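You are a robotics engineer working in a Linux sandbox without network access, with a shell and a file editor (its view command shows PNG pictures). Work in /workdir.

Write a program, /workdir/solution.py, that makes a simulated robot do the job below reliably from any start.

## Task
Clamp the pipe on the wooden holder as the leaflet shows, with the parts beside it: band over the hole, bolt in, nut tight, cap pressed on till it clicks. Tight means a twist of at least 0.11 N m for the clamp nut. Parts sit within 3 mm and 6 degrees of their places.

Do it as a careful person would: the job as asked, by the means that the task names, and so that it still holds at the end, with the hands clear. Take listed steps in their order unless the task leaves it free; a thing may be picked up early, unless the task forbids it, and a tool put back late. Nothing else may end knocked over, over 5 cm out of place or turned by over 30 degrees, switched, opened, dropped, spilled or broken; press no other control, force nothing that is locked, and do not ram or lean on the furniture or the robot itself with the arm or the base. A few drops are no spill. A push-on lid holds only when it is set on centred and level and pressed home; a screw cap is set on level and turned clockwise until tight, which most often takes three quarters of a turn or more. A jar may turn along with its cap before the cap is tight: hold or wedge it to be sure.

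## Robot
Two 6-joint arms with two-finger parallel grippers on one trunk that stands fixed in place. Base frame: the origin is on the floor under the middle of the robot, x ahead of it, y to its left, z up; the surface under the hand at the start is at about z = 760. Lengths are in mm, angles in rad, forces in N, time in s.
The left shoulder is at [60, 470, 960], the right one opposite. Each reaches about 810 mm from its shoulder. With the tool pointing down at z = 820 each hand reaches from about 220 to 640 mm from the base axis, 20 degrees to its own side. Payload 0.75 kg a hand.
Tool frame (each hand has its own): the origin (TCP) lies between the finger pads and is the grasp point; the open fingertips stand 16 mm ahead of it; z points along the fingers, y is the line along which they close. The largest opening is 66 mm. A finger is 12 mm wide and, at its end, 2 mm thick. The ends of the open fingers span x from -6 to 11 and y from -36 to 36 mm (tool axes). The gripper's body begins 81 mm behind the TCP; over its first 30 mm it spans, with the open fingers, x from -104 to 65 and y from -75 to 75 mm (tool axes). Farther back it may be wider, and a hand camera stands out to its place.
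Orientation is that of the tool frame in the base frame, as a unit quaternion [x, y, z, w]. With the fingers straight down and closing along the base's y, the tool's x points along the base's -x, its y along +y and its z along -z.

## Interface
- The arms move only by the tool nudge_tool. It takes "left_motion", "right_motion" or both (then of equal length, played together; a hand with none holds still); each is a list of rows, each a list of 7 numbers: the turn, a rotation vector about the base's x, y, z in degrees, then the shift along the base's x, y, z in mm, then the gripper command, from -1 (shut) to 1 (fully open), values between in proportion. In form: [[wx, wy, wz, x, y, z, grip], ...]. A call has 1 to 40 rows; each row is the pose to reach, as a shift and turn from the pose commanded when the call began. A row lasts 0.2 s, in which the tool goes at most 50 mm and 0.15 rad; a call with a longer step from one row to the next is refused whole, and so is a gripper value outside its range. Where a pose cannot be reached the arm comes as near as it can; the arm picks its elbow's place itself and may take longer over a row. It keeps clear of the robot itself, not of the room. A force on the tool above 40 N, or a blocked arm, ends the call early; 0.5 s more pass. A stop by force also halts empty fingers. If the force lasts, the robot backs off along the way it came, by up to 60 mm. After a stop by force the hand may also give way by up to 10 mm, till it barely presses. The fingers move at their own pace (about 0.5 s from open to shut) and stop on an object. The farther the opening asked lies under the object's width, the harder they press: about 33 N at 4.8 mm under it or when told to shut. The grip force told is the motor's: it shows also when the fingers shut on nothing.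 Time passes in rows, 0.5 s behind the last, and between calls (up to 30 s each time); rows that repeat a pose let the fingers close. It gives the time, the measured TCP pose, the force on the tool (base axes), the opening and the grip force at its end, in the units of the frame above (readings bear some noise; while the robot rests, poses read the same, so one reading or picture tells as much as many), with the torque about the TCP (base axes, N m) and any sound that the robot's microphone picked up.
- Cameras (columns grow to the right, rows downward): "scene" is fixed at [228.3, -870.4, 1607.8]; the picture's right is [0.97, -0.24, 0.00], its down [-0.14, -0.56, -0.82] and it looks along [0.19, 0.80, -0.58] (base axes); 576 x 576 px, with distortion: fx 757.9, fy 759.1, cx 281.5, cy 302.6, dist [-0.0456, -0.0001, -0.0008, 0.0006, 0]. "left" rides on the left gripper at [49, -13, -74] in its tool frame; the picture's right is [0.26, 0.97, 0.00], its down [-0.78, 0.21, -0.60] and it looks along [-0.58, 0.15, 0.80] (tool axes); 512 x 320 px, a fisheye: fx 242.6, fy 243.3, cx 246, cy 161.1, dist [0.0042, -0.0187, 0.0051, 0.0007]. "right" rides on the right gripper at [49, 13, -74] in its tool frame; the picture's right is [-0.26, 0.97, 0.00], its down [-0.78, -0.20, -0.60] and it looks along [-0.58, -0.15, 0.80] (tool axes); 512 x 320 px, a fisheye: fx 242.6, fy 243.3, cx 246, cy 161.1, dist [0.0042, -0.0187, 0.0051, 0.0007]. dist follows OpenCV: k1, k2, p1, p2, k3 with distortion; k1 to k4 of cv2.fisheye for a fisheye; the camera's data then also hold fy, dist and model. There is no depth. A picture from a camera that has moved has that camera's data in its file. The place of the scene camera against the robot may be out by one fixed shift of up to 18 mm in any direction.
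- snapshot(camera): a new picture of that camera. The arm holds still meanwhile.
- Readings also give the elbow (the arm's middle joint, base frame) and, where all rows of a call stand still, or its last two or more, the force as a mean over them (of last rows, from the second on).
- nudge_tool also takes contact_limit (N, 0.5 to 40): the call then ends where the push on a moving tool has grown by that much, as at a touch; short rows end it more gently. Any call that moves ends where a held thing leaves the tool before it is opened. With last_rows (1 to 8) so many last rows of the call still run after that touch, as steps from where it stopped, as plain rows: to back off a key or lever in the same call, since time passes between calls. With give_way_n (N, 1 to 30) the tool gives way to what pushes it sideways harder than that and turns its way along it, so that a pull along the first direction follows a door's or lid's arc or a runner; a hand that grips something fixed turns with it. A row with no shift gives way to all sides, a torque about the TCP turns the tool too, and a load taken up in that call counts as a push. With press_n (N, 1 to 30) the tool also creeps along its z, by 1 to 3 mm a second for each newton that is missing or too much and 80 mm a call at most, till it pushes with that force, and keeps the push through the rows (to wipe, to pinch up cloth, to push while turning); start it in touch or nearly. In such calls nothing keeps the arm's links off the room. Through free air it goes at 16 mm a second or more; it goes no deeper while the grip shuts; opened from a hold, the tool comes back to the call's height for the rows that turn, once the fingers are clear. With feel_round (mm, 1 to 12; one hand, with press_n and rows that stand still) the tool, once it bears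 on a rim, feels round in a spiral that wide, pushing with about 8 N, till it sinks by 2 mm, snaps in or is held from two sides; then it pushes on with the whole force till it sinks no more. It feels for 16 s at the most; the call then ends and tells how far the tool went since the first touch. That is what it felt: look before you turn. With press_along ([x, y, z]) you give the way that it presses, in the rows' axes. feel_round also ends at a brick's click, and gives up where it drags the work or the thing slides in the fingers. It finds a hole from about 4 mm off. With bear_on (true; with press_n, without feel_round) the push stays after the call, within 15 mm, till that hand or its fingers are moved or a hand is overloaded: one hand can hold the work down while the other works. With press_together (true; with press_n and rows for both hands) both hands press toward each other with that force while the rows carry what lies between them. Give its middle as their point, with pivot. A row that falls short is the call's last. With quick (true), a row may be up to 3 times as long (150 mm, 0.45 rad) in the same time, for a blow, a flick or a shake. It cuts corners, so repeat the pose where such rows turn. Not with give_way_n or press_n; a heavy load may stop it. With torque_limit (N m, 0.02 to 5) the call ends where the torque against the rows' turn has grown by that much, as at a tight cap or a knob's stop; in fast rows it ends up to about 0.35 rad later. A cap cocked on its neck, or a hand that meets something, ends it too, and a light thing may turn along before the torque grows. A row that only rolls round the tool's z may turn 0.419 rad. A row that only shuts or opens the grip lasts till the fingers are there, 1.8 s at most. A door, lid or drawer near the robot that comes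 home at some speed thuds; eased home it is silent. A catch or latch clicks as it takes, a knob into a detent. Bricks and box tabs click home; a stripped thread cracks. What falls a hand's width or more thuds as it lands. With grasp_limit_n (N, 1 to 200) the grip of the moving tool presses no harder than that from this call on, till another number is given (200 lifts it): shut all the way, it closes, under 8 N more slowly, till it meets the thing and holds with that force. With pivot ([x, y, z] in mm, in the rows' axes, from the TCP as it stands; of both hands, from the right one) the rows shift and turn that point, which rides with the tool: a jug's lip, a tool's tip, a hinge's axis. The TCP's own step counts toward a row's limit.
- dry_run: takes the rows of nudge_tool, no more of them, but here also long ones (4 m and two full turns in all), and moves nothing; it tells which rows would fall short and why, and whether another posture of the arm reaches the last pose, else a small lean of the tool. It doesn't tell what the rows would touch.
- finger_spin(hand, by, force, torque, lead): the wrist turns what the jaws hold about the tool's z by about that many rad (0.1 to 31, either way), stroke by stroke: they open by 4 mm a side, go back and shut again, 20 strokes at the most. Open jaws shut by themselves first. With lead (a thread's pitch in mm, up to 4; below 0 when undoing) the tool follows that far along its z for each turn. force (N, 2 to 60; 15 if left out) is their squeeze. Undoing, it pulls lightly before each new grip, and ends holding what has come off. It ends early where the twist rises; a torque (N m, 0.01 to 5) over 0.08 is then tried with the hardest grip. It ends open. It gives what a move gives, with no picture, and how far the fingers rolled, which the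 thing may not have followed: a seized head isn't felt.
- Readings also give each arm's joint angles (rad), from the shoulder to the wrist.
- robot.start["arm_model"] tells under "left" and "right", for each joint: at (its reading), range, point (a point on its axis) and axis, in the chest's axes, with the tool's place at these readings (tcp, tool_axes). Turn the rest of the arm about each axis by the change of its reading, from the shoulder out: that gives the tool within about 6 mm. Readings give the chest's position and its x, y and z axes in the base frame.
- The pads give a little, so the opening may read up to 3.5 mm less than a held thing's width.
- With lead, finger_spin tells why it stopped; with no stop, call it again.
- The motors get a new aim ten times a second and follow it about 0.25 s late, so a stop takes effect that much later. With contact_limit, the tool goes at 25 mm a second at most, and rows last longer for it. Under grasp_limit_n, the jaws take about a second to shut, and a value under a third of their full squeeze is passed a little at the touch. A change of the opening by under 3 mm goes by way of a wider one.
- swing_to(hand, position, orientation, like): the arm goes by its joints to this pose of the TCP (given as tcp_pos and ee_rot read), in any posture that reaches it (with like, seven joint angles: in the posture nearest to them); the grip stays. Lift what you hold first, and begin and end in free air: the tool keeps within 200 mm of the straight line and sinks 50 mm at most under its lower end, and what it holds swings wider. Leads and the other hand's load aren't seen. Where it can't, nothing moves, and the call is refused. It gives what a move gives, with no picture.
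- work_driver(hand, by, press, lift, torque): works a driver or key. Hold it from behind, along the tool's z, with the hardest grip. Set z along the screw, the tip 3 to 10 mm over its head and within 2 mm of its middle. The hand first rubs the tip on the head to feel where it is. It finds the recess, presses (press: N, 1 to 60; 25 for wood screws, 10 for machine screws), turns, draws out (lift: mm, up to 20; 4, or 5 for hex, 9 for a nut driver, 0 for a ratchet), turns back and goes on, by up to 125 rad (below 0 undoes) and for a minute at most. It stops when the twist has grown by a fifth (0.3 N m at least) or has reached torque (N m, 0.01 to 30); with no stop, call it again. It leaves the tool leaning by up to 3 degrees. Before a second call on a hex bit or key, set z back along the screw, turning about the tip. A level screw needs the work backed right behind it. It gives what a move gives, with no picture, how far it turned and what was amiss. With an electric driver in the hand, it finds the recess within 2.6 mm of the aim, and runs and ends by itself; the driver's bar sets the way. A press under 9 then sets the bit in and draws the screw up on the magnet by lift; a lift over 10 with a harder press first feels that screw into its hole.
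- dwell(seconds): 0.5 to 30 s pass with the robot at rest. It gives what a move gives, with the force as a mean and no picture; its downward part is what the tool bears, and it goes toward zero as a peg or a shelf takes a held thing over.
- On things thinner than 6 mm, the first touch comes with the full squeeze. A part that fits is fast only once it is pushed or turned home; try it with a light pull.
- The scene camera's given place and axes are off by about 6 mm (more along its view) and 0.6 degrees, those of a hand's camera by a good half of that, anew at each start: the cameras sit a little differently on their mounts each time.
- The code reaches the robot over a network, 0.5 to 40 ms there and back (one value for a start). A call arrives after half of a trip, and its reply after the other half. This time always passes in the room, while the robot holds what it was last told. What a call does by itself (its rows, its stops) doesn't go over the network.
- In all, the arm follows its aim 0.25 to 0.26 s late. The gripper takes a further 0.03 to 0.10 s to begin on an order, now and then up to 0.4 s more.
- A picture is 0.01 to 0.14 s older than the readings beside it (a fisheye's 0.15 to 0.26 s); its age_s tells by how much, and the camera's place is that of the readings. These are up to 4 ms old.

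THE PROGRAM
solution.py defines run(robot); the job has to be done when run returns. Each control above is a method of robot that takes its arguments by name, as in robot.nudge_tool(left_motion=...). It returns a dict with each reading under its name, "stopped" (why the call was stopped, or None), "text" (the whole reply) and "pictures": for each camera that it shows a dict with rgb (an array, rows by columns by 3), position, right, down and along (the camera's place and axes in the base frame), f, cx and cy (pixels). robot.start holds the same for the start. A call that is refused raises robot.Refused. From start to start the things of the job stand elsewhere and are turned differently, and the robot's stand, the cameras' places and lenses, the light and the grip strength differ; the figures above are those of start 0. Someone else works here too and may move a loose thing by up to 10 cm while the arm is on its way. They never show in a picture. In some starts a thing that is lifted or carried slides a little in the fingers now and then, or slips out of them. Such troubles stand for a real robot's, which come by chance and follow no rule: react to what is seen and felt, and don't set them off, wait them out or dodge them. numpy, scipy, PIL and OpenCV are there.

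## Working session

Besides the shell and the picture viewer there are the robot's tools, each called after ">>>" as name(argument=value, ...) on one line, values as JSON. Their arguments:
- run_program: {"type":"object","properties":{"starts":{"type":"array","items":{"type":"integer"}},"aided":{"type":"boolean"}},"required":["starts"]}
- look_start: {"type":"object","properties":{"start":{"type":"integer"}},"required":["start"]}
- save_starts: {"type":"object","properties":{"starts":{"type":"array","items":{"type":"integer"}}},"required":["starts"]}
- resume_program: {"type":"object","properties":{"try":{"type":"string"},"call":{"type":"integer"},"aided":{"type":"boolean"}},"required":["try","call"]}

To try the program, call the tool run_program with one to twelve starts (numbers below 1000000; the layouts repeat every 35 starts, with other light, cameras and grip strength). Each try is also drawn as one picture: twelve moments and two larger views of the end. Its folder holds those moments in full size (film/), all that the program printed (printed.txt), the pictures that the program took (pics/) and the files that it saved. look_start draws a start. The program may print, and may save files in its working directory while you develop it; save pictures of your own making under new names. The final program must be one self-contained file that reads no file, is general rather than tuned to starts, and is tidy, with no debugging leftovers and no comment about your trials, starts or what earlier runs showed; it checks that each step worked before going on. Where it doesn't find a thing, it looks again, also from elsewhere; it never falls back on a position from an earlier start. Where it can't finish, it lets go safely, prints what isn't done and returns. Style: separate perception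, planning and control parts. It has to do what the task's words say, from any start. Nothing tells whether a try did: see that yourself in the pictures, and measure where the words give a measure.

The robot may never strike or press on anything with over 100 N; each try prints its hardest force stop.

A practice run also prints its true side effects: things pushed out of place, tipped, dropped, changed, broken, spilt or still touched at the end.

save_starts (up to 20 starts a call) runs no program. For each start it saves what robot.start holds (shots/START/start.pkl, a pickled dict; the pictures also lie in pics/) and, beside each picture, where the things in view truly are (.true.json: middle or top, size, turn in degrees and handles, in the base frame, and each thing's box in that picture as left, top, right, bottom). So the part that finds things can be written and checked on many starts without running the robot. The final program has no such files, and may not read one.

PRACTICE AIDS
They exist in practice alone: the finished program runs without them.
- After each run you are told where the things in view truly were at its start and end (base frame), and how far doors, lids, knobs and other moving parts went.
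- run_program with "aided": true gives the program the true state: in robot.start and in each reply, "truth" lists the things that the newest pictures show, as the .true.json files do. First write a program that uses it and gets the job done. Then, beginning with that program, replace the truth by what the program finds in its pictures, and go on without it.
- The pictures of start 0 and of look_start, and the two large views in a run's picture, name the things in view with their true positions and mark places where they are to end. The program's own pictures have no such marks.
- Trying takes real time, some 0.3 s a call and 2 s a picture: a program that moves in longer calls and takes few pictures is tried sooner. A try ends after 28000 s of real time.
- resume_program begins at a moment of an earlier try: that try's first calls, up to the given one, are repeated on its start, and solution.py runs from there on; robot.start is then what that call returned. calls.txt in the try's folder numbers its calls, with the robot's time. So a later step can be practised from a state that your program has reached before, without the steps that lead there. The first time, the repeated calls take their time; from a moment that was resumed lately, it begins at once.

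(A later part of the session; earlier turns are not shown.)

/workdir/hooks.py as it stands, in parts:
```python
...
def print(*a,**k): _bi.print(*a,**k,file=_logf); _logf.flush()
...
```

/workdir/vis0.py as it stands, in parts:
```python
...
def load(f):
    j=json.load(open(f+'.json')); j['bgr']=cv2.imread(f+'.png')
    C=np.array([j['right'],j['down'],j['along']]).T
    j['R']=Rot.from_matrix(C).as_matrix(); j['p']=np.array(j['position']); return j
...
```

```bash
cd /workdir && cat x7.py hooks.py build.py tmp/g1.py dev.py show.py py
```

```text
def _prelude(robot):
    H=Hands(robot);B,A,E,P,C=H.belief,H.arms,H.eyes,H.planner,H.chooser
    lay=_layout();print('layout',lay)
    print(E.find_holder(E.picture('left',robot.start['pictures']['left'])),B.at('holder')[:3,3])
    _truths(B)
    at=lambda *p:apply(B.at('holder'),p)
    H.park('left')
    for br,dip in((20,50),(60,40)):
        H.view('right',at(-20,-20,40),200,br,dip);E.look('right','holder')
    H.park('right')
    for br,dip in((-10,50),(-60,40)):
        H.view('left',at(-20,-20,40),200,br,dip);E.look('left','holder')
    return H,lay,at
def _fetch(H,name):
    for k in range(3):
        H.robot.snapshot(camera='scene');_truths(H.belief,[name])
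        try: return H.fetch(name)
        except Trouble as e:
            print('TROUBLE',e)
            for s in SIDES:
                if H.arms[s].holding: raise
                H.arms[s].set_gap(50);H.arms[s].line(pose(40*Z)@H.arms[s].tool);H.park(s)
    raise Trouble('fetch')
def _band(H,at):
    B,A,E,P,C=H.belief,H.arms,H.eyes,H.planner,H.chooser
    side,g=_fetch(H,'band');arm=A[side];o=other_side(side);print('BAND',side,GRASPS['band'].index(g))
    def aim(y,z=0,nose=0,roll=0): return H.held_at(side,B.at('holder')@pose((0,y+38,PIPE_Z+z))@spin(X,-nose*DEG)@pose(-38*Y)@spin(Y,roll*DEG))
    H.make_way(side,[aim(BAND_OFF-12,0,13),aim(-60),aim(0)])
    H.go(side,aim(BAND_OFF-16,2,13));B.loosen('band',spread(.3,1));E.look(side,'holder','band')
    tip=lambda:apply(B.at('band',side),(0,38,0))
    H.view(o,at(0,PIPE_END+10,PIPE_Z),190,-45 if o=='left' else 30,30);E.look(o,'holder','band')
    for k in range(3):
        arm.line(aim(BAND_OFF-8,1.5,13),4)
        arm.settle(aim(BAND_OFF-7,1.5,13),1,tip());E.look(o,'holder','band');E.look(side,'holder','band')
        arm.settle(aim(BAND_OFF-6,1.5,13),0.8,tip())
        arm.line([aim(BAND_OFF+2,1.5,13),aim(BAND_OFF+5,-2,12),aim(BAND_OFF+9,-1.5,4),aim(BAND_OFF+16,-0.5,0)],2,touching=True,rest=1);B.loosen('band',spread(.5,1.5));E.look(o,'holder','band')
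        if B.at('band','holder')[1,3]>BAND_OFF+10: break
        arm.line(aim(BAND_OFF-8,1.5,13),4,touching=True)
    else: raise Trouble('entry')
    arm.line(aim(-50,-.5,0,2),5,touching=True,rest=1);B.loosen('band',spread(.5,1));E.look(o,'holder','band')
    y=0
    for k in range(4):
        arm.line(aim(y,-.5),5,touching=True,rest=2);B.loosen('band',spread(.3,.5));E.look(o,'holder','band')
        if k==0: E.look(side,'holder','band')
        e=B.at('band','holder')[1,3]
        if abs(e)<1: break
        y-=e*0.8
    H.let_go(side,'holder',44);_onpipe(B,B.at('band','holder')[1,3],.5,-5.4,.5)
    H.back_off(side);E.look(side,'holder','band');E.look(o,'holder','band');_tt('band')
    P.booked[side]=[]
def _onpipe(B,y,sy,roll,sr): B.put('band','holder',pose((0,y,49.3))@spin(Y,roll*DEG),spread([.15,sy,.15],[.2,sr,.3]))
def _bolt(H,at,lay):
    B,A,E,P,C=H.belief,H.arms,H.eyes,H.planner,H.chooser
    side,g=_fetch(H,'bolt');arm=A[side];o=other_side(side);print('BOLT',side,GRASPS['bolt'].index(g));_tt('bolt')
    al=C.at_work(side,'bolt',B.at(side,'bolt'),g.opening)[1]
    def aim(x,y,z): return H.held_at(side,B.at('holder')@pose((x,y,z))@al)
    tip=lambda:B.at('bolt',side)[:3,3]
    by=lambda:B.at('band','holder')[1,3]
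    def look():
        B.loosen('bolt',spread(.2,1));E.look(side,'holder','bolt','band');E.look(o,'holder','band','bolt')
    H.make_way(side,[aim(-60,-40,31),aim(-40,28,42)])
    H.go(side,aim(-41,28,70));E.look(side,'holder','band','bolt')
    H.view(o,at(-45,-20,45),170,-40 if o=='left' else 60,20,2);look()
    arm.line(aim(-41,by()+28,45),5);arm.settle(aim(-41,by()+28,43),1.5,tip())
    arm.line(aim(-41,-13,43),4,rest=2)
    for k in range(4):
        _onpipe(B,B.at('bolt','holder')[1,3]-19.4,2,-5.4,1);look()
        if by()<-36.3: break
        arm.line(aim(-41,B.at('bolt','holder')[1,3]-37.5-by(),43),1.5,rest=1)
    y=by()
    arm.line([aim(-43,y+27,43),aim(-64,y+27,44),aim(-64,-40,44)],6,rest=1);look()
    arm.line(aim(-63,-40,32),4);arm.settle(aim(-60,-40,31),1,tip());look()
    y=min(-39.5,by()-.5)
    arm.settle(aim(-56,y,31),.8,tip());look()
    arm.line(aim(-50,y,31),1.5,rest=1);B.loosen('band',spread([0,1,0],0));look()
    arm.line([aim(-49,y,34),aim(-48,by(),40)],1.5,rest=1);_onpipe(B,by(),1,0,4);look();_tt('band','bolt')
    arm.line(aim(-42,by(),41),1.5,rest=1);_onpipe(B,by(),1,2,3);look();_tt('band','bolt')
    arm.line(aim(-42,-3,41),3,rest=1);_onpipe(B,-3,2,2,3);look()
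    for k in range(3):
        if abs(by())<.8: break
        arm.line(aim(-42,B.at('bolt','holder')[1,3]-by(),40.5),1,rest=1);_onpipe(B,0,1,2,2);look()
    _tt('band','bolt')
    arm.line(aim(-32.6,by(),39),1.5,rest=2);B.loosen('band',spread([0,.5,0],[0,2,0]));look()
    arm.line(aim(-31,by(),37),1,touching=True,rest=2);B.loosen('band',spread([0,.5,0],[0,2,0]));look();_tt('band','bolt')
    H.let_go(side,'holder',26);arm.line(pose(30*Z)@arm.tool,6,rest=1);look();_tt('band','bolt')
    P.booked[side]=[]
def _nut(H,at,lay):
    B,A,E,P,C=H.belief,H.arms,H.eyes,H.planner,H.chooser
    side,g=_fetch(H,'nut');arm=A[side];o=other_side(side);print('NUT',side,GRASPS['nut'].index(g),_tw(B.at('nut',side)));_tt('nut')
    al=C.at_work(side,'nut',B.at(side,'nut'),g.opening)[1]
    def aim(z): return H.held_at(side,B.at('holder')@pose((*apply(B.at('bolt','holder'),(0,0,30))[:2],68+z))@al)
    tip=lambda:B.at('nut',side)[:3,3]
    def look():
        E.look(side,'holder','band','nut','bolt');E.look(o,'holder','band','bolt','nut')
    H.make_way(side,[aim(0)]);H.go(side,aim(25));E.look(side,'holder','band','nut','bolt')
    H.view(o,at(-33,0,62),170,-40 if o=='left' else 60,20,2);look()
    arm.line(aim(9),4);arm.settle(aim(7),1,tip());look()
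    arm.settle(aim(3),.5,tip());look()
    arm.line(aim(-4),1.5,touching=True,rest=2);look();_tt('nut','bolt')
    H.let=arm.holding;arm.holding=None;B.hang('nut','holder')
    for k in range(8):
        r=H.robot.finger_spin(hand=side,by=6.3 if k<2 else 12.6,force=15,torque=0.25,lead=1.59);arm.take(r);print('  tool',_tw(B.at(side,'holder')),'gap',arm.gap,'q5 %.2f'%arm.q[5])
        arm.grip=2*arm.gap/OPEN_GAP-1
        E.look(o,'holder','band');E.picture(side);_tt('nut','bolt','band')
        if 'twist' in r['text'] and 'no stop' not in r['text'] and k>1 and _truth('nut')['centre'][2]<822: break
    arm.line(pose(30*Z)@arm.tool,6,rest=1);E.look(side,'holder','band');_tt('nut','bolt','band')
    P.booked[side]=[]
def _cap(H,at,lay):
    B,A,E,P,C=H.belief,H.arms,H.eyes,H.planner,H.chooser
    side,g=_fetch(H,'cap');arm=A[side];o=other_side(side);print('CAP',side,GRASPS['cap'].index(g));_tt('cap')
    al=C.at_work(side,'cap',B.at(side,'cap'),g.opening)[1]
    def aim(y,z=0,nose=0): return H.held_at(side,B.at('holder')@pose((0,PIPE_END+y,z))@ON_PIPE@spin(X,(90-nose)*DEG)@al)
    tip=lambda:B.at('cap',side)[:3,3]
    def look():
        B.loosen('cap',spread(.3,1));E.look(side,'holder','cap');E.look(o,'holder','cap')
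    H.make_way(side,[aim(-12),aim(22)]);H.go(side,aim(-18));E.look(side,'holder','cap')
    H.view(o,at(0,PIPE_END,PIPE_Z),190,-45 if o=='left' else 30,30);look()
    arm.settle(aim(-5),1,tip());look();arm.settle(aim(-3),.6,tip());look()
    for y in(6,14,22,30,38):
        ok=arm.line(aim(y),2,touching=True,rest=2);look();_tt('cap')
        if not ok or 'click' in arm.reply['text']: break
    else:
        arm.press([STILL]*10,press_n=25,press_along=list(map(float,B.at('holder')[:3,1])));look();_tt('cap')
    H.let_go(side,'holder',50);arm.line(pose((0,-35,10))@arm.tool,8,rest=1);look();_tt('cap')
def _run(robot):
    H,lay,at=_prelude(robot)
    try:
        _band(H,at);_bolt(H,at,lay);_nut(H,at,lay)
    except Trouble as e: print('TROUBLE',e)
    try:
        for s in SIDES:
            if H.arms[s].holding: return
        _cap(H,at,lay)
    except Trouble as e: print('TROUBLE',e)
# ---------------- dev hooks ----------------
import pickle as _pk, copy as _copy, time as _time
np.set_printoptions(precision=2,suppress=True,linewidth=200)
import builtins as _bi
_logf=open('log.txt','w')
def print(*a,**k): _bi.print(*a,**k,file=_logf); _logf.flush()
_D=dict(grip={},log=[],n=0,pics=[],truth={},calls=0,states={})
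class _Robot:
    def __init__(s,r): _D['log'].append(('start',{},{a:b for a,b in r.start.items() if a not in('pictures','truth')})); s._r=r; s.start=r.start; s.Refused=r.Refused; s._note(r.start)
    def _note(s,rep):
        for t in rep.get('truth',[]) or []: _D['truth'][t['name']]=t
    def __getattr__(s,k):
        f=getattr(s._r,k)
        def g(**kw):
            _D['calls']+=1
            rep=f(**kw); s._note(rep); _D['log'].append((k,kw,{a:b for a,b in rep.items() if a not in('pictures','truth')}))
            head=' '.join(l for l in rep['text'].split('\n') if not l.startswith(('time_s','left_','right_','chest')) and 'joints allow a turn' not in l and 'stops so far' not in l)
            if k!='snapshot' and (rep['stopped'] or head): print('  #%d %s: %s | %s'%(_D['calls'],k,'',head[:400].replace('\n',' ')))
            return rep
        return g
_pic0=Eyes.picture
def _picture(self,side,data=None):
    data=data or self.robot.snapshot(camera=side)['pictures'][side]
    p=_pic0(self,side,data); p.no=_D['calls']; p.side=side
    p.rec=dict(no=p.no,side=side,data=data,gap=self.arms[side].gap,before=_copy.deepcopy(self.belief),after=_copy.deepcopy(self.belief),fits={},truth=dict(_D['truth']))
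    _D['pics'].append(p.rec); return p
Eyes.picture=_picture
_fit0=Eyes.fit
def _fit(self,picture,name,*a,**k):
    f=_fit0(self,picture,name,*a,**k); picture.rec['fits'][name]=f; return f
Eyes.fit=_fit
_see0=Eyes.see
def _see(self,picture,name,*a,**k):
    pre=self.belief.at(name,picture.camera); ok=_see0(self,picture,name,*a,**k); f=picture.rec['fits'].get(name)
    d=twist_of(inverse(pre)@self.belief.at(name,picture.camera))
    B=self.belief;par=B.parents[name];x=''
    if name!='holder' and 'holder' in B.slots:
        h=B.at(name,'holder')
        if np.abs(h[:2,3]).max()<150 and par is not None: x+=' H '+_tw(h)+' sd'+_v(np.sqrt(np.diag(B.doubt(name,'holder')))*[1,1,1,57,57,57])
        if par in SIDES and name in _D['grip']: x+=' slip '+_tw(inverse(_D['grip'][name])@B.at(name,par))
    if f: print('  #%d %s %s %s %.2f n%d d %.1f %.1f%s'%(picture.no,picture.side[0],name,'ok' if ok else 'NO',f.support,f.count,np.linalg.norm(d[:3]),np.linalg.norm(d[3:])/DEG,x))
    picture.rec['after']=_copy.deepcopy(self.belief); return ok
Eyes.see=_see
def _save(): _pk.dump(_D['log'],open('calls.pkl','wb'));_pk.dump([dict(r,before=r['before'].__dict__,after=r['after'].__dict__,fits={k:v.__dict__ for k,v in r['fits'].items()}) for r in _D['pics']],open('pics.pkl','wb'))
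def _v(v): return '('+' '.join('%.1f'%x for x in v)+')'
def _tw(t): d=twist_of(t); return _v(d[:3])+_v(d[3:]/DEG)
_NAMES=dict(band='steel band clamp',bolt='short carriage bolt',nut='clamp nut',cap='white end cap',socket='tall socket',leaflet='clamp leaflet')
def _truth(word): return _D['truth'][_NAMES[word]]
def _tt(*names): print('TRUTH',*['%s %s yaw %s tilt %s;'%(n,_truth(n)['centre'],_truth(n)['yaw'],_truth(n)['tilt']) for n in names if _NAMES[n] in _D['truth']])
def _layout():
    import json
    nut=_truth('nut')['centre']
    for s in json.load(open('/workdir/holder_true.json')):
        tt=[t for c in('scene','left','right') for t in json.load(open(f'/workdir/shots/{s}/pics/000_{c}.true.json'))['things'] if t['name']=='clamp nut']
        if np.allclose(tt[0]['centre'],nut,atol=1.5): return int(s)


_hang0=Belief.hang
def _hang(self,name,parent):
    _hang0(self,name,parent)
    if parent in SIDES: _D['grip'][name]=self.at(name,parent)
Belief.hang=_hang
def _wrap(cls,k,show):
    f=getattr(cls,k)
    def g(self,*a,**kw):
        n=_D['calls'];r=f(self,*a,**kw);t=show(self,r,_D['calls']-n,*a,**kw)
        if t: print('  #%d %s %s'%(_D['calls'],k,t))
        return r
    setattr(cls,k,g)
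def _err(s,goal):
    goal=np.reshape(goal,(-1,4,4))[-1]
    return _v(s.tool[:3,3]-goal[:3,3])+_v(rotvec_of(s.tool[:3,:3]@goal[:3,:3].T)/DEG)+' F'+_v(s.force)
_wrap(Arm,'settle',lambda s,r,n,goal,*a,**k:'%s %s n%d q2 %.2f %s'%(s.side[0],r,n,s.q[2],_err(s,goal)) if n>0 else '')
_wrap(Arm,'line',lambda s,r,n,goal,*a,**k:'%s %s'%(s.side[0],_err(s,goal)) if k.get('touching') else '')
_wrap(Arm,'set_gap',lambda s,r,n,*a,**k:'%s %.1f f %.1f F%s'%(s.side[0],r,s.reply[s.side+'_finger_force'],_v(s.force)))
def _truths(B,names=('bolt','nut','cap','socket','band')):
    for n in names:
        t=_truth(n);at=on_table(n,*t['centre'][:2],(t['yaw']+90*(n=='band'))*DEG)
        if n=='band': at[:2,3]+=16*at[:2,0]
        B.put(n,None,at,np.diag([3,3,.2,.004,.004,.02 if n!='band' else .05])**2)
def run(robot):
    try: _run(_Robot(robot))
    finally: _save()
import glob,sys
src=''.join(open(f).read() for f in sorted(glob.glob('/workdir/src/[a-z]_*.py')))
for f in sys.argv[1:]: src+='\n\n'+open(f).read()
open('/workdir/solution.py','w').write(src)
compile(src,'solution.py','exec')
import sys;sys.path.insert(0,'/workdir')
from dev import *
class R0: pass
H=json.load(open('/workdir/holder_true.json'))
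NAMES={'band':'steel band clamp','bolt':'short carriage bolt','nut':'clamp nut','cap':'white end cap','socket':'tall socket'}
def world(s):
    r=R0();r.start=pickle.load(open(f'/workdir/shots/{s}/start.pkl','rb'))
    B=Belief();A={k:Arm(r,B,k) for k in SIDES};P=Planner(B,A);C=Chooser(B,P)
    T={t['name']:t for c in('scene','left','right') for t in json.load(open(f'/workdir/shots/{s}/pics/000_{c}.true.json'))['things']}
    B.put('holder',None,pose((*H[s][:2],TABLE_Z)),np.eye(6))
    for n,w in NAMES.items():
        t=T[w];at=on_table(n,*t['centre'][:2],(t['yaw']+90*(n=='band'))*DEG)
        if n=='band': at[:2,3]+=16*at[:2,0]
        B.put(n,None,at,np.eye(6))
    return B,A,P,C
if __name__=='__main__':
  for s in (sys.argv[1:] or H):
    B,A,P,C=world(s);o='%2s %s'%(s,np.round(H[s][:2]));t0=time.time()
    for n in('band','bolt','nut','cap'):
        o+=' |'
        for k in range(3):
            p=C.plan(n)
            if p is None: o+=' NONE';break
            side,g,al,stop=p;tool=B.at(n)@al@g.at
            o+=' %s%d q%.2f'%(side[0],GRASPS[n].index(g),solve(side,tool)[2])
            if stop is None:
                c,al=C.at_work(side,n,g.at,g.opening);o+=' w%.2f c%.1f'%(solve(side,B.at('holder')@WORK[n]@al@g.at)[:,2].min(),c)
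                B.put(n,None,B.at('holder')@WORK[n][-1],np.eye(6));break
            o+=' >%s'%stop[:2,3].round().astype(int);B.put(n,None,stop,np.eye(6))
    print(o,'%.0fs'%(time.time()-t0),flush=True)
import glob,json,pickle,os,time
_src=''.join(open(f).read() for f in sorted(glob.glob('/workdir/src/[a-z]_*.py')))
exec(compile(_src,'/workdir/tmp/all.py','exec'))
open('/workdir/tmp/all.py','w').write(_src)
np.set_printoptions(precision=2,suppress=True,linewidth=200)
def loadpic(f):
    j=json.load(open(f+'.json')); j['rgb']=cv2.imread(f+'.png')[...,::-1].copy(); return j
def draw(pic,items,sc=3,crop=None,size=None,label='',rot=True):
    """items: (solids, at, others[, colour])"""
    im=cv2.resize(pic.rgb[...,::-1].copy(),None,fx=sc,fy=sc,interpolation=cv2.INTER_CUBIC);allp=[]
    for it in items:
        e=Edges(it[0],inverse(it[1])[:3,3],it[2]);px=pic.project(apply(it[1],e.points));ok=pic.shows(px);allp.append(px)
        for p,o in zip(px,ok):
            cv2.circle(im,tuple(int(v) for v in ((p+.5)*sc-.5)*16),int(16*1.0),(it[3] if len(it)>3 else (0,0,255)) if o else (120,120,0),-1,cv2.LINE_AA,4)
    if crop is not None:
        c=np.vstack(allp[:1]).mean(0) if crop is True else crop
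        im=cv2.getRectSubPix(im,(int(size[0]),int(size[1])),tuple(float(v) for v in np.round((np.array(c)+.5)*sc)+.5))
    if rot: im=im[::-1,::-1].copy()
    cv2.putText(im,label,(3,14),0,0.5,(0,0,0),3);cv2.putText(im,label,(3,14),0,0.5,(0,255,255),1)
    return im
def sheet(ims,cols,out='/workdir/tmp/a.png'):
    ims=list(ims)
    while len(ims)%cols: ims.append(ims[0]*0)
    cv2.imwrite(out,np.vstack([np.hstack(ims[i:i+cols]) for i in range(0,len(ims),cols)]))
def calibrate_geometry(make,g,free,data,iters=4,verbose=True):
    """data: list of dict(pic,at,prior,cov,others,args); make(g,*args)->solids"""
    for it in range(iters):
        H=np.eye(len(free))*0.3;b=np.zeros(len(free));sup=[]
        for d in data:
            args=d.get('args',());S=make(g,*args);oth=d.get('others',())
            f=refine(d['pic'],S,d['at'],d['prior'],d['cov'],oth);d['at']=f.at;d['fit']=f;sup.append(f.support)
            eye=inverse(f.at)[:3,3];e=Edges(S,eye,oth);e.keep(d['pic'].shows(d['pic'].project(apply(f.at,e.points))))
            px,n,mo=linearise(d['pic'],e,f.at);rate=np.einsum('ni,nij->nj',n,mo)
            off,st=edge_candidates(d['pic'],e,px,n,5);bel=st/(1+(off/(2.5 if it<iters-2 else 1.3))**2)**2;k=bel.argmax(1);i=np.arange(len(k));w=bel[i,k]*e.weights;r=off[i,k]
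            J=[]
            for name in free:
                g2=dict(g);g2[name]+=0.002;S2=make(g2,*args)
                P=np.vstack([x[0] for s in S2 if s.weight for x in s.edges(eye)]);P0=np.vstack([x[0] for s in S if s.weight for x in s.edges(eye)])
                if len(P)!=len(P0): J.append(np.zeros(len(px)));continue
                idx=np.abs(e.points[:,None]-P0[None]).sum(2).argmin(1) if name==free[0] or 'idx' not in d else d['idx'];d['idx']=idx
                J.append(np.einsum('ni,ni->n',d['pic'].project(apply(f.at,P[idx]))-px,n)/0.002)
            d.pop('idx',None)
            J=np.array(J).T;Wp=np.linalg.inv(d['cov']);away=twist_of(inverse(d['prior'])@f.at)
            A=rate.T@(rate*w[:,None])+Wp;B=rate.T@(J*w[:,None]);a=rate.T@(w*r)-Wp@away
            H+=J.T@(J*w[:,None])-B.T@np.linalg.solve(A,B);b+=J.T@(w*r)-B.T@np.linalg.solve(A,a)
        s=np.linalg.solve(H,b)
        for n_,v in zip(free,s): g[n_]+=float(v)
        if verbose: print(it,'sup %.3f'%np.mean(sup),'step %.2f'%np.abs(s).max())
    print(' '.join('%s=%.2f(%.2f)'%(n_,g[n_],v) for n_,v in zip(free,np.sqrt(np.diag(np.linalg.inv(H))))))
    return g
def nominal_mount(side):
    sg=1 if side=='left' else -1
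    al=np.array([-0.577,0.153*sg,0.8023]);rt=np.array([0.256*sg,0.9667,0])
    return pose([48.4,-13*sg,-73.6],Rotation.from_matrix(np.array([rt,np.cross(al,rt),al]).T).as_matrix())
def handpic(f,gap=66.1,mount=None):
    side='left' if 'left' in os.path.basename(f) else 'right'
    pic=Picture(loadpic(f))
    if mount is None:
        M=nominal_mount(side);mount=inverse(locate(pic,finger_edges(gap),inverse(M),carried(M,spread(2.8,0.3))).at);pic._maps={}
    mask_fingers(pic,mount,gap);pic.mount=mount;pic.side=side
    return pic
"""python3 show.py rundir [first last | n1,n2] [scale] [zoom name]"""
from dev import *
import sys
def loadrun(d):
    R=pickle.load(open(d+'/pics.pkl','rb'))
    for r in R:
        for k in('before','after'):
            b=Belief();b.__dict__.update(r[k]);r[k]=b
    return R
def recpic(r):
    p=Picture(r['data']);p.camera=r['side']+' camera';mask_fingers(p,r['before'].at(p.camera,r['side']),r['gap']);return p
def items(r,names=None,which='after'):
    B=r[which];cam=r['side']+' camera';N=[n for n in SHAPES if n in B.slots]
    return [(SHAPES[n],B.at(n,cam),[(B.at(o,n),SHAPES[o]) for o in N if o!=n],(0,0,255) if n!='holder' else (255,0,0)) for n in (names or r['fits']) if n in N]
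if __name__=='__main__':
    R=loadrun(sys.argv[1]);sel=sys.argv[2];zoom=sys.argv[3] if len(sys.argv)>3 else None
    if '-' in sel: a,b=map(int,sel.split('-'));R=[r for r in R if a<=r['no']<=b]
    else: R=[r for r in R if r['no'] in list(map(int,sel.split(',')))]
    ims=[];raw=os.environ.get('RAW');sc=float(os.environ.get('SC',3 if zoom else 1))
    for r in R:
        p=recpic(r);it=[] if raw else items(r)
        if zoom:
            c=p.project(apply(r['after'].at(zoom.split(':')[0],p.camera),eval(zoom.split(':')[1]) if ':' in zoom else [0,0,0]))
            ims.append(draw(p,it,sc,c,(400,320),'%d %s'%(r['no'],r['side'])))
        else: ims.append(draw(p,it,sc,label='%d %s'%(r['no'],r['side'])))
    sheet(ims,min(len(ims),int(os.environ.get('COLS',4 if zoom else 3))))
#!/bin/bash
export OMP_NUM_THREADS=1 PYTHONPATH=$PYTHONPATH:/workdir
exec python3 "$@"
```

```bash
cd /workdir && cat runs/017_start6/log.txt | cut -c1-230 | tail -n 150
```

```text
  #93 l bolt NO 0.24 n86 d 0.0 0.0 H (-63.8 -41.7 44.6)(0.0 0.5 89.7) sd(0.4 0.5 0.6 1.7 1.9 2.6) slip (-0.4 -0.9 -2.6)(0.1 -1.1 -0.4)
  #96 settle r True n2 q2 1.38 (0.1 -0.5 0.0)(0.5 -0.7 -0.3) F(-1.5 -1.4 1.3)
  #97 r holder ok 0.47 n288 d 0.2 0.1
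  #97 r bolt NO 0.22 n64 d 0.0 0.0 H (-59.5 -40.0 31.0)(-0.1 -0.9 89.7) sd(0.5 0.5 0.6 2.0 2.2 2.8) slip (-0.4 -1.0 -2.6)(0.1 -1.1 -0.4)
  #97 r band ok 0.33 n28 d 0.4 0.1 H (-0.2 -37.6 49.6)(0.0 -4.8 -0.0) sd(0.1 0.2 0.1 0.2 0.3 0.2)
  #98 l holder ok 0.31 n335 d 0.3 0.0
  #98 l band ok 0.29 n182 d 0.1 0.0 H (-0.2 -37.6 49.6)(0.0 -4.9 -0.0) sd(0.1 0.2 0.1 0.2 0.3 0.2)
  #98 l bolt ok 0.38 n86 d 1.5 3.0 H (-59.6 -40.5 32.5)(2.7 -2.7 89.7) sd(0.4 0.5 0.3 1.5 1.3 2.7) slip (-0.5 -0.8 -1.3)(0.7 -4.0 -0.5)
  #106 settle r False n8 q2 1.33 (-1.0 -1.5 0.8)(1.8 0.5 0.3) F(-5.3 -6.2 -0.4)
  #107 r holder ok 0.47 n282 d 0.3 0.1
  #107 r bolt ok 0.25 n62 d 0.4 1.6 H (-57.7 -39.5 31.6)(0.2 -1.0 89.7) sd(0.3 0.4 0.5 1.2 1.4 2.7) slip (-0.4 -0.4 -1.2)(-0.3 -3.0 -1.1)
  #107 r band ok 0.40 n33 d 0.5 0.1 H (-0.2 -37.5 49.6)(0.0 -4.9 -0.0) sd(0.1 0.2 0.1 0.2 0.3 0.2)
  #108 l holder NO 0.20 n339 d 0.0 0.0
  #108 l band NO 0.18 n178 d 0.0 0.0 H (-0.2 -37.5 49.6)(0.0 -4.9 -0.0) sd(0.1 0.2 0.1 0.2 0.3 0.2)
  #108 l bolt NO 0.25 n81 d 0.0 0.0 H (-57.7 -39.9 31.8)(0.2 -1.0 89.7) sd(0.3 0.4 0.5 1.2 1.4 2.7) slip (-0.4 -0.4 -1.3)(-0.3 -2.9 -1.1)
  #110 r holder ok 0.47 n276 d 0.4 0.1
  #110 r bolt ok 0.33 n63 d 0.2 1.6 H (-50.8 -39.8 28.1)(-1.5 0.4 89.2) sd(0.3 0.3 0.5 1.1 1.2 2.6) slip (-0.4 -0.2 -1.0)(-0.8 -1.6 -1.7)
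  #110 r band ok 0.38 n33 d 0.6 0.0 H (-0.2 -36.9 49.6)(0.0 -4.9 -0.0) sd(0.1 0.3 0.1 0.2 0.3 0.2)
  #111 l holder NO 0.18 n339 d 0.0 0.0
  #111 l band NO 0.14 n171 d 0.0 0.0 H (-0.2 -36.9 49.6)(0.0 -4.9 -0.0) sd(0.1 0.3 0.1 0.2 0.3 0.2)
  #111 l bolt ok 0.26 n79 d 0.8 1.3 H (-51.1 -39.9 28.8)(-1.0 -0.9 88.9) sd(0.3 0.3 0.4 1.1 1.0 2.6) slip (-0.3 -0.0 -0.5)(-1.3 -2.7 -2.0)
  #113 r holder ok 0.47 n292 d 0.5 0.0
  #113 r bolt ok 0.33 n62 d 0.1 1.3 H (-48.5 -37.2 38.8)(-0.9 1.3 90.0) sd(0.3 0.3 0.5 1.0 1.1 2.5) slip (-0.3 0.1 -0.3)(-1.3 -1.6 -2.5)
  #113 r band ok 0.37 n40 d 0.3 1.2 H (-0.0 -37.3 49.3)(-0.0 1.1 -0.0) sd(0.1 0.4 0.1 0.2 0.8 0.3)
  #114 l holder NO 0.16 n345 d 0.0 0.0
  #114 l band NO 0.17 n178 d 0.0 0.0 H (-0.0 -37.3 49.3)(-0.0 1.1 -0.0) sd(0.1 0.4 0.1 0.2 0.8 0.3)
  #114 l bolt NO 0.20 n82 d 0.0 0.0 H (-48.5 -37.2 38.9)(-0.9 1.3 90.0) sd(0.3 0.3 0.5 1.0 1.1 2.5) slip (-0.3 0.1 -0.3)(-1.3 -1.6 -2.5)
TRUTH band [450.0, -77.0, 810.0] yaw -90.0 tilt 2; bolt [418.0, -76.0, 814.0] yaw 92.0 tilt 3;
  #116 r holder ok 0.46 n293 d 0.4 0.1
  #116 r bolt ok 0.36 n55 d 0.1 1.1 H (-44.1 -36.5 37.6)(-0.9 1.1 89.6) sd(0.3 0.3 0.5 0.9 1.2 2.5) slip (-0.3 0.1 -0.3)(-1.3 -0.5 -2.9)
  #116 r band ok 0.32 n77 d 0.9 2.0 H (0.0 -36.5 49.3)(-0.0 -0.0 -0.1) sd(0.1 0.3 0.1 0.2 0.6 0.3)
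  #117 l holder NO 0.14 n345 d 0.0 0.0
  #117 l band NO 0.15 n186 d 0.0 0.0 H (0.0 -36.5 49.3)(-0.0 -0.0 -0.1) sd(0.1 0.3 0.1 0.2 0.6 0.3)
  #117 l bolt NO 0.19 n79 d 0.0 0.0 H (-44.1 -36.6 37.6)(-0.9 1.0 89.6) sd(0.3 0.3 0.5 0.9 1.2 2.5) slip (-0.3 0.1 -0.3)(-1.3 -0.5 -2.9)
TRUTH band [450.0, -76.0, 810.0] yaw -90.0 tilt 1; bolt [421.0, -76.0, 813.0] yaw 92.0 tilt 2;
  #119 r holder ok 0.50 n298 d 0.4 0.1
  #119 r bolt NO 0.20 n53 d 0.0 0.0 H (-40.1 -3.7 44.9)(-0.1 -0.1 89.7) sd(0.4 0.4 0.5 1.4 1.5 2.6) slip (-0.3 0.2 -0.3)(-1.3 -0.5 -2.9)
  #119 r band NO 0.19 n86 d 0.0 0.0 H (0.0 -3.0 49.3)(0.0 2.0 -0.0) sd(0.1 2.0 0.2 0.2 3.0 0.3)
  #120 l holder NO 0.14 n338 d 0.0 0.0
  #120 l band NO 0.23 n161 d 0.0 0.0 H (0.0 -3.0 49.3)(0.0 2.0 -0.0) sd(0.1 2.0 0.2 0.2 3.0 0.3)
  #120 l bolt NO 0.17 n66 d 0.0 0.0 H (-40.1 -3.7 44.9)(-0.1 -0.1 89.7) sd(0.4 0.4 0.5 1.4 1.5 2.6) slip (-0.3 0.2 -0.3)(-1.3 -0.5 -2.9)
  #122 r holder ok 0.50 n291 d 0.3 0.0
  #122 r bolt NO 0.22 n55 d 0.0 0.0 H (-41.2 1.5 40.9)(-0.1 -0.6 90.1) sd(0.4 0.4 0.6 1.7 1.8 2.8) slip (-0.3 0.1 -0.3)(-1.3 -0.5 -2.9)
  #122 r band NO 0.22 n73 d 0.0 0.0 H (-0.0 0.0 49.3)(0.0 2.0 -0.0) sd(0.1 1.0 0.1 0.2 2.0 0.3)
  #123 l holder NO 0.13 n338 d 0.0 0.0
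  #123 l band NO 0.23 n173 d 0.0 0.0 H (-0.0 0.0 49.3)(0.0 2.0 -0.0) sd(0.1 1.0 0.1 0.2 2.0 0.3)
  #123 l bolt ok 0.26 n40 d 0.4 3.2 H (-41.4 1.1 41.0)(1.6 -3.7 90.1) sd(0.4 0.4 0.4 1.6 1.3 2.8) slip (-0.6 0.3 0.0)(-2.3 -3.5 -2.9)
TRUTH band [450.0, -39.0, 811.0] yaw -90.0 tilt 7; bolt [425.0, -39.0, 816.0] yaw 92.0 tilt 0;
  #125 r holder ok 0.50 n301 d 0.6 0.1
  #125 r bolt NO 0.14 n39 d 0.0 0.0 H (-34.4 0.2 38.5)(0.1 -0.1 90.4) sd(0.4 0.5 0.5 1.9 1.6 3.0) slip (-0.5 0.3 0.1)(-2.3 -3.5 -2.9)
  #125 r band ok 0.28 n119 d 0.9 0.7 H (0.1 0.9 49.3)(-0.0 2.6 -0.0) sd(0.1 0.3 0.1 0.2 0.6 0.3)
  #126 l holder NO 0.12 n341 d 0.0 0.0
  #126 l band NO 0.24 n181 d 0.0 0.0 H (0.1 0.9 49.3)(-0.0 2.6 -0.0) sd(0.1 0.3 0.1 0.2 0.6 0.3)
  #126 l bolt NO 0.22 n36 d 0.0 0.0 H (-34.5 0.2 38.5)(0.1 -0.1 90.4) sd(0.4 0.5 0.5 1.9 1.6 3.0) slip (-0.5 0.3 0.1)(-2.3 -3.5 -2.9)
  #127 line r (-2.4 0.1 0.5)(-0.6 0.5 0.2) F(-9.4 -10.9 1.2)
  #128 r holder ok 0.50 n301 d 0.2 0.0
  #128 r bolt NO 0.12 n40 d 0.0 0.0 H (-33.6 0.6 37.7)(-0.1 0.9 90.2) sd(0.5 0.5 0.5 2.1 1.9 3.2) slip (-0.5 0.3 0.1)(-2.3 -3.5 -2.9)
  #128 r band ok 0.29 n119 d 0.5 1.5 H (0.2 1.3 49.4)(-0.1 1.2 -0.0) sd(0.1 0.3 0.1 0.2 0.6 0.2)
  #129 l holder NO 0.12 n341 d 0.0 0.0
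  #129 l band NO 0.21 n181 d 0.0 0.0 H (0.2 1.3 49.4)(-0.1 1.2 -0.0) sd(0.1 0.3 0.1 0.2 0.6 0.2)
  #129 l bolt ok 0.26 n36 d 0.3 1.7 H (-33.8 0.4 37.5)(0.4 -0.9 90.2) sd(0.4 0.5 0.4 2.1 1.5 3.1) slip (-0.7 0.3 0.0)(-3.1 -4.9 -2.9)
TRUTH band [451.0, -39.0, 810.0] yaw -90.0 tilt 1; bolt [433.0, -38.0, 813.0] yaw 92.0 tilt 5;
  #131 set_gap r 25.6 f 0.0 F(-0.4 -1.5 0.3)
  #133 r holder ok 0.51 n306 d 0.5 0.1
  #133 r bolt NO 0.22 n74 d 0.0 0.0 H (-34.1 0.1 38.4)(0.4 -0.7 90.2) sd(0.9 1.0 0.9 3.0 2.7 3.8)
  #133 r band ok 0.38 n172 d 0.3 0.6 H (0.2 1.2 49.4)(-0.1 0.6 -0.0) sd(0.1 0.2 0.1 0.2 0.5 0.2)
  #134 l holder NO 0.12 n340 d 0.0 0.0
  #134 l band ok 0.25 n185 d 0.1 0.1 H (0.2 1.2 49.3)(-0.1 0.5 -0.0) sd(0.1 0.2 0.1 0.2 0.3 0.2)
  #134 l bolt ok 0.27 n35 d 3.4 3.3 H (-33.7 0.7 41.7)(0.2 3.0 90.1) sd(0.7 0.9 0.5 2.8 2.0 3.8)
TRUTH band [450.0, -39.0, 810.0] yaw -90.0 tilt 0; bolt [432.0, -39.0, 813.0] yaw 91.0 tilt 0;
TROUBLE no arm can bring the nut to its place
  #136 set_gap l 50.3 f 0.2 F(0.5 -1.7 0.5)
  #139 set_gap r 49.5 f 0.0 F(-1.4 -2.5 -3.1)
TROUBLE no arm can bring the nut to its place
  #143 set_gap l 50.3 f 0.0 F(-0.4 0.1 -0.8)
  #146 set_gap r 49.5 f 0.1 F(3.0 3.9 1.4)
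TROUBLE no arm can bring the nut to its place
  #149 set_gap l 50.3 f 0.1 F(3.5 -1.1 1.6)
  #152 set_gap r 49.5 f 0.1 F(-4.1 -2.0 -2.5)
TROUBLE fetch
  #156 set_gap r 61.3 f 0.1 F(5.3 2.5 3.0)
  #158 r cap ok 0.64 n59 d 6.5 0.3
  #160 r cap ok 0.66 n55 d 3.0 0.3
  #163 settle r True n2 q2 1.04 (0.6 0.3 0.9)(0.4 0.0 0.0) F(-4.8 -1.7 2.9)
  #164 set_gap r 49.5 f 0.0 F(-7.4 -3.3 2.2)
  #165 r cap ok 0.64 n34 d 1.8 0.2
  #169 settle r True n3 q2 1.02 (0.2 -0.1 0.1)(-0.9 -0.1 0.7) F(2.1 0.5 1.2)
  #170 line r (-1.5 1.5 -1.9)(-0.2 0.2 0.1) F(10.2 4.5 -3.4)
  #171 set_gap r 32.0 f 33.4 F(9.5 5.4 1.2)
  #173 r cap ok 0.54 n22 d 0.9 0.8 slip (0.6 0.6 -0.2)(-0.8 0.1 0.0)
CAP right 5
TRUTH cap [473.0, -238.0, 805.0] yaw 20.0 tilt 1;
  #175 r holder ok 0.37 n154 d 3.4 1.1
  #175 r cap ok 0.31 n22 d 0.2 0.1 H (-3.2 -96.4 45.7)(61.0 -78.6 81.0) sd(0.7 0.7 0.6 1.6 1.6 2.3) slip (0.3 0.9 -0.5)(-0.6 0.4 0.1)
  #177 r holder ok 0.40 n143 d 0.3 0.2
  #177 r cap ok 0.39 n21 d 0.3 0.8 H (-3.4 -96.8 46.2)(60.0 -78.3 80.9) sd(0.7 0.7 0.5 1.7 1.7 2.5) slip (0.4 1.1 -0.3)(-1.1 1.1 0.1)
  #178 l holder ok 0.53 n261 d 0.7 0.2
  #178 l cap ok 0.37 n55 d 1.1 0.9 H (-3.1 -97.1 46.6)(59.4 -78.9 80.2) sd(0.5 0.4 0.4 1.1 1.2 2.5) slip (0.6 0.8 -0.2)(-2.0 1.0 0.1)
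  #181 settle r True n3 q2 1.62 (0.1 0.1 0.9)(-0.5 -0.5 -0.5) F(2.0 1.1 -1.3)
  #182 r holder ok 0.39 n153 d 0.4 0.1
  #182 r cap ok 0.36 n21 d 0.1 0.1 H (0.2 -84.1 50.4)(60.4 -80.2 80.4) sd(0.5 0.5 0.5 1.3 1.3 2.7) slip (0.6 0.8 -0.1)(-2.0 1.0 0.1)
  #183 l holder ok 0.50 n239 d 0.2 0.1
  #183 l cap ok 0.43 n44 d 0.6 1.1 H (0.2 -83.7 50.0)(60.0 -79.3 81.1) sd(0.4 0.4 0.4 1.0 1.1 2.7) slip (0.2 0.9 -0.3)(-1.6 1.9 0.1)
  #191 settle r True n8 q2 1.62 (0.4 -0.5 0.6)(-0.8 -0.2 -0.5) F(1.6 0.0 0.2)
  #192 r holder ok 0.39 n159 d 0.4 0.0
  #192 r cap ok 0.38 n22 d 0.1 0.2 H (0.6 -82.8 50.0)(60.5 -79.8 80.5) sd(0.5 0.5 0.5 1.2 1.2 2.9) slip (0.2 0.9 -0.2)(-1.5 1.9 0.1)
  #193 l holder ok 0.49 n239 d 0.2 0.1
  #193 l cap ok 0.45 n44 d 0.7 1.1 H (0.8 -82.3 49.7)(59.7 -79.2 80.7) sd(0.4 0.4 0.4 1.0 1.0 2.9) slip (-0.1 0.8 -0.5)(-1.6 2.8 0.1)
  #194 line r (0.7 -5.6 -1.4)(0.0 0.2 -0.7) F(-7.0 -7.4 6.1)
  #195 r holder ok 0.40 n172 d 0.3 0.2
  #195 r cap ok 0.43 n22 d 0.1 0.2 H (0.9 -79.0 48.6)(61.3 -80.5 79.2) sd(0.5 0.4 0.5 1.1 1.2 3.1) slip (-0.1 0.8 -0.3)(-1.7 2.6 0.1)
  #196 l holder ok 0.47 n239 d 0.2 0.1
  #196 l cap ok 0.48 n45 d 0.4 0.1 H (1.1 -78.7 48.7)(61.4 -80.5 79.3) sd(0.4 0.3 0.4 0.9 0.9 3.1) slip (-0.1 0.8 -0.5)(-1.6 2.5 0.1)
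TRUTH cap [467.0, -131.0, 809.0] yaw -169.0 tilt 92;
  #197 line r (0.5 -8.3 -2.4)(-0.2 0.4 -0.2) F(-12.2 -11.4 7.1)
  #198 r holder ok 0.38 n166 d 0.4 0.1
  #198 r cap ok 0.38 n22 d 0.2 0.4 H (0.8 -74.0 47.3)(61.5 -80.2 79.4) sd(0.5 0.4 0.4 1.1 1.1 3.2) slip (-0.3 0.7 -0.4)(-2.0 2.2 0.1)
  #199 l holder ok 0.49 n231 d 0.1 0.0
  #199 l cap ok 0.46 n44 d 0.4 0.6 H (0.9 -74.1 47.8)(61.9 -80.8 79.0) sd(0.4 0.3 0.4 0.9 0.9 3.2) slip (0.0 0.6 -0.3)(-2.2 1.6 0.1)
TRUTH cap [467.0, -126.0, 808.0] yaw -151.0 tilt 98;
  #200 line r (0.9 -14.2 -2.2)(-0.1 0.7 -0.1) F(-15.8 -17.2 11.5)
  #201 r holder ok 0.37 n157 d 0.3 0.0
  #201 r cap ok 0.37 n22 d 0.2 0.3 H (0.9 -71.7 47.5)(61.5 -80.0 79.3) sd(0.5 0.4 0.4 1.1 1.1 3.4) slip (-0.1 0.6 -0.2)(-2.6 1.5 0.1)
  #202 l holder ok 0.47 n229 d 0.1 0.0
  #202 l cap ok 0.42 n44 d 0.4 0.4 H (1.0 -71.7 47.9)(61.7 -80.3 79.0) sd(0.4 0.3 0.4 0.9 0.9 3.4) slip (0.1 0.4 -0.2)(-2.8 1.1 0.1)
TRUTH cap [467.0, -124.0, 809.0] yaw -151.0 tilt 98;
  #203 line r (0.8 -19.5 -2.1)(-0.6 0.8 0.2) F(-21.4 -23.0 14.0)
  #204 r holder ok 0.38 n149 d 0.2 0.1
  #204 r cap ok 0.33 n22 d 0.1 0.1 H (0.8 -68.9 47.5)(61.6 -79.0 80.0) sd(0.5 0.4 0.5 1.1 1.1 3.5) slip (0.1 0.4 -0.1)(-2.9 1.2 0.1)
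  #205 l holder ok 0.35 n230 d 0.1 0.0
  #205 l cap ok 0.40 n44 d 0.6 0.5 H (1.1 -68.4 47.6)(61.5 -79.5 79.6) sd(0.4 0.3 0.4 0.9 0.9 3.5) slip (0.1 0.2 -0.4)(-3.4 0.9 0.1)
TRUTH cap [466.0, -121.0, 809.0] yaw -155.0 tilt 96;
  #206 line r (0.2 -20.5 -2.7)(-0.5 0.9 0.1) F(-20.2 -23.4 13.4)
  #207 r holder ok 0.41 n148 d 0.4 0.0
  #207 r cap NO 0.18 n22 d 0.0 0.0 H (0.2 -62.0 47.1)(61.7 -79.1 79.9) sd(0.5 0.5 0.5 1.4 1.3 3.6) slip (0.1 0.1 -0.5)(-3.5 1.0 0.1)
  #208 l holder ok 0.36 n230 d 0.1 0.0
  #208 l cap ok 0.34 n45 d 1.3 0.9 H (0.7 -62.5 48.1)(61.9 -78.3 80.7) sd(0.4 0.4 0.4 1.1 1.1 3.6) slip (0.9 -0.4 -0.1)(-2.6 1.4 0.1)
TRUTH cap [466.0, -117.0, 810.0] yaw -168.0 tilt 93;
  #209 nudge_tool:  | heard: snap stopped in row 4 (right hand): the force on the tool passed its limit at 40 N (the readings are from after the stop); the commanded pose is now the measured one
  #210 r holder ok 0.35 n144 d 0.4 0.1
  #210 r cap NO 0.12 n21 d 0.0 0.0 H (-0.9 -55.2 45.5)(62.2 -77.7 80.6) sd(0.5 0.5 0.5 1.5 1.5 3.8) slip (0.9 -0.4 0.0)(-2.6 1.3 0.1)
  #211 l holder ok 0.42 n228 d 0.1 0.0
  #211 l cap NO 0.12 n31 d 0.0 0.0 H (-0.9 -55.3 45.5)(62.3 -77.7 80.7) sd(0.5 0.5 0.5 1.5 1.5 3.8) slip (0.9 -0.4 0.0)(-2.5 1.3 0.0)
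TRUTH cap [466.0, -114.0, 810.0] yaw -179.0 tilt 90;
  #213 set_gap r 49.6 f 0.0 F(-1.0 0.2 -1.3)
  #215 r holder ok 0.34 n186 d 1.0 0.2
  #215 r cap NO 0.24 n56 d 0.0 0.0 H (-1.8 -56.0 44.7)(62.3 -77.4 81.0) sd(1.0 1.0 1.0 2.7 2.7 4.4)
  #216 l holder ok 0.42 n231 d 0.1 0.0
  #216 l cap ok 0.32 n40 d 5.3 3.1 H (-0.8 -59.3 48.7)(60.2 -75.0 82.6) sd(0.8 0.6 0.6 1.5 1.5 4.4)
TRUTH cap [466.0, -114.0, 810.0] yaw -180.0 tilt 90;
```

View /workdir/start0/pics/000_scene.png

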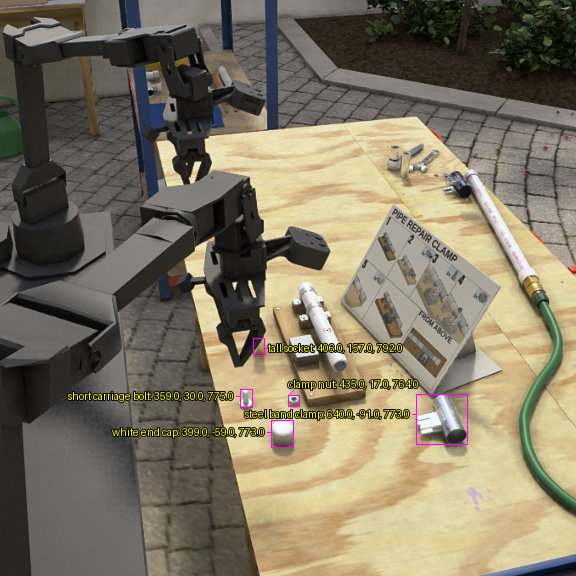

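```bash
cd /workdir && ls -t tmp | head -20; cat tmp/s0.py; echo ------; cat tmp/s3.py; echo -----; python3 -c "
import json
for c in('scene','left'):
  for t in json.load(open(f'/workdir/shots/0/pics/000_{c}.true.json'))['things']: print(t)"
```

```text
src_017
a.png
all.py
s3.py
s2.py
s1.py
survey.pkl
s0.py
p5.py
p4.py
p3.py
p2.py
p1.py
k1.py
c2.py
b.png
c1.py
g1.py
k13.py
k12.py
"""survey data -> calibrated pictures (tmp/survey.pkl)"""
from dev import *
out={}
for s in range(12):
    V=pickle.load(open(f'runs/006_start{s}/views.pkl','rb'))
    B=Belief();A={}
    class R: pass
    for side,rd,snap in V:
        if side not in A:
            r=R();r.start=dict(rd,pictures=snap['pictures']);A[side]=Arm(r,B,side)
    E=Eyes(None,B,A);P=[];T={}
    for side,rd,snap in V[::-1]:
        A[side].take(rd);p=E.picture(side,snap['pictures'][side]);p.q=A[side].q
        for t in snap['truth']: T[t['name']]=t
        if 'holder' not in B.slots: E.find_holder(p)
        else: E.see(p,'holder')
        P.append(p)
    for p in P:
        p.at=B.tool_at(p.side,p.q)@B.at(p.camera,p.side);p._maps={}
    out[s]=([p.__dict__ for p in P],B.__dict__,T);print(s,'holder' in B.slots and B.at('holder')[:3,3])
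pickle.dump(out,open('tmp/survey.pkl','wb'))
------
from dev import *
import dev
sys=__import__('sys')
exec(open('tmp/s1.py').read().split('def make')[0])
N=dict(band='steel band clamp',bolt='short carriage bolt',nut='clamp nut',cap='white end cap',socket='tall socket',leaflet='clamp leaflet')
ims=[]
for s,n in((0,'socket'),(0,'bolt'),(0,'nut'),(2,'nut'),(3,'cap'),(4,'cap'),(4,'socket'),(5,'nut'),(7,'bolt'),(9,'bolt'),(9,'nut'),(10,'bolt')):
    B=Belief();B.__dict__.update(S[s][1]);T=S[s][2];H=json.load(open('holder_true.json'))[str(s)]
    P=pics(s);V=Survey(B,P);t=T[N[n]];c=apply(B.at('holder'),(*np.subtract(t['centre'][:2],H),PALE_TOPS[n][1]))
    sc=V.standing_out(n);ij=np.round((c[:2]-V.corner)/2).astype(int)
    print(s,n,[int(V.shown(p,c)[0]) for p in P],'%.2f'%sc[ij[0]-2:ij[0]+3,ij[1]-2:ij[1]+3].max(),[int(np.linalg.norm(p.at[:3,3]-c)) for p in P])
    im=cv2.cvtColor(np.uint8(sc*400).copy(),cv2.COLOR_GRAY2BGR);cv2.circle(im,(int(ij[1]),int(ij[0])),12,(0,0,255));im=im[::-1,::-1].copy();cv2.putText(im,f'{s} {n}',(4,14),0,.5,(0,255,255));ims.append(im)
sheet(ims,4)
-----
{'name': 'steel band clamp', 'centre': [640.0, -91.0, 773.0], 'size': [76.0, 64.0, 32.0], 'yaw': -96.0, 'tilt': 11, 'foot_top_z': [752.0, 795.0], 'box': [416, 394, 467, 444]}
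{'name': 'short carriage bolt', 'centre': [359.0, 30.0, 775.0], 'size': [20.0, 20.0, 30.0], 'yaw': -17.0, 'tilt': 0, 'foot_top_z': [760.0, 790.0], 'box': [240, 389, 252, 407]}
{'name': 'clamp nut', 'centre': [435.0, 17.0, 764.0], 'size': [14.0, 16.0, 8.0], 'yaw': 83.0, 'tilt': 0, 'foot_top_z': [760.0, 768.0], 'box': [288, 395, 299, 406]}
{'name': 'white end cap', 'centre': [399.0, -59.0, 773.0], 'size': [33.0, 33.0, 27.0], 'yaw': -124.0, 'tilt': 0, 'foot_top_z': [760.0, 787.0], 'box': [271, 420, 293, 447]}
{'name': 'tall socket', 'centre': [406.0, 157.0, 792.0], 'size': [19.0, 19.0, 64.0], 'yaw': -107.0, 'tilt': 0, 'foot_top_z': [760.0, 823.0], 'box': [253, 338, 264, 355]}
{'name': 'steel band clamp', 'centre': [640.0, -91.0, 773.0], 'size': [76.0, 64.0, 32.0], 'yaw': -96.0, 'tilt': 11, 'foot_top_z': [752.0, 795.0]}
{'name': 'short carriage bolt', 'centre': [359.0, 30.0, 775.0], 'size': [20.0, 20.0, 30.0], 'yaw': -17.0, 'tilt': 0, 'foot_top_z': [760.0, 790.0], 'box': [152, 36, 166, 49]}
{'name': 'clamp nut', 'centre': [435.0, 17.0, 764.0], 'size': [14.0, 16.0, 8.0], 'yaw': 83.0, 'tilt': 0, 'foot_top_z': [760.0, 768.0], 'box': [145, 77, 154, 87]}
{'name': 'white end cap', 'centre': [399.0, -59.0, 773.0], 'size': [33.0, 33.0, 27.0], 'yaw': -124.0, 'tilt': 0, 'foot_top_z': [760.0, 787.0], 'box': [99, 49, 124, 73]}
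{'name': 'tall socket', 'centre': [406.0, 157.0, 792.0], 'size': [19.0, 19.0, 64.0], 'yaw': -107.0, 'tilt': 0, 'foot_top_z': [760.0, 823.0], 'box': [218, 74, 231, 97]}
```

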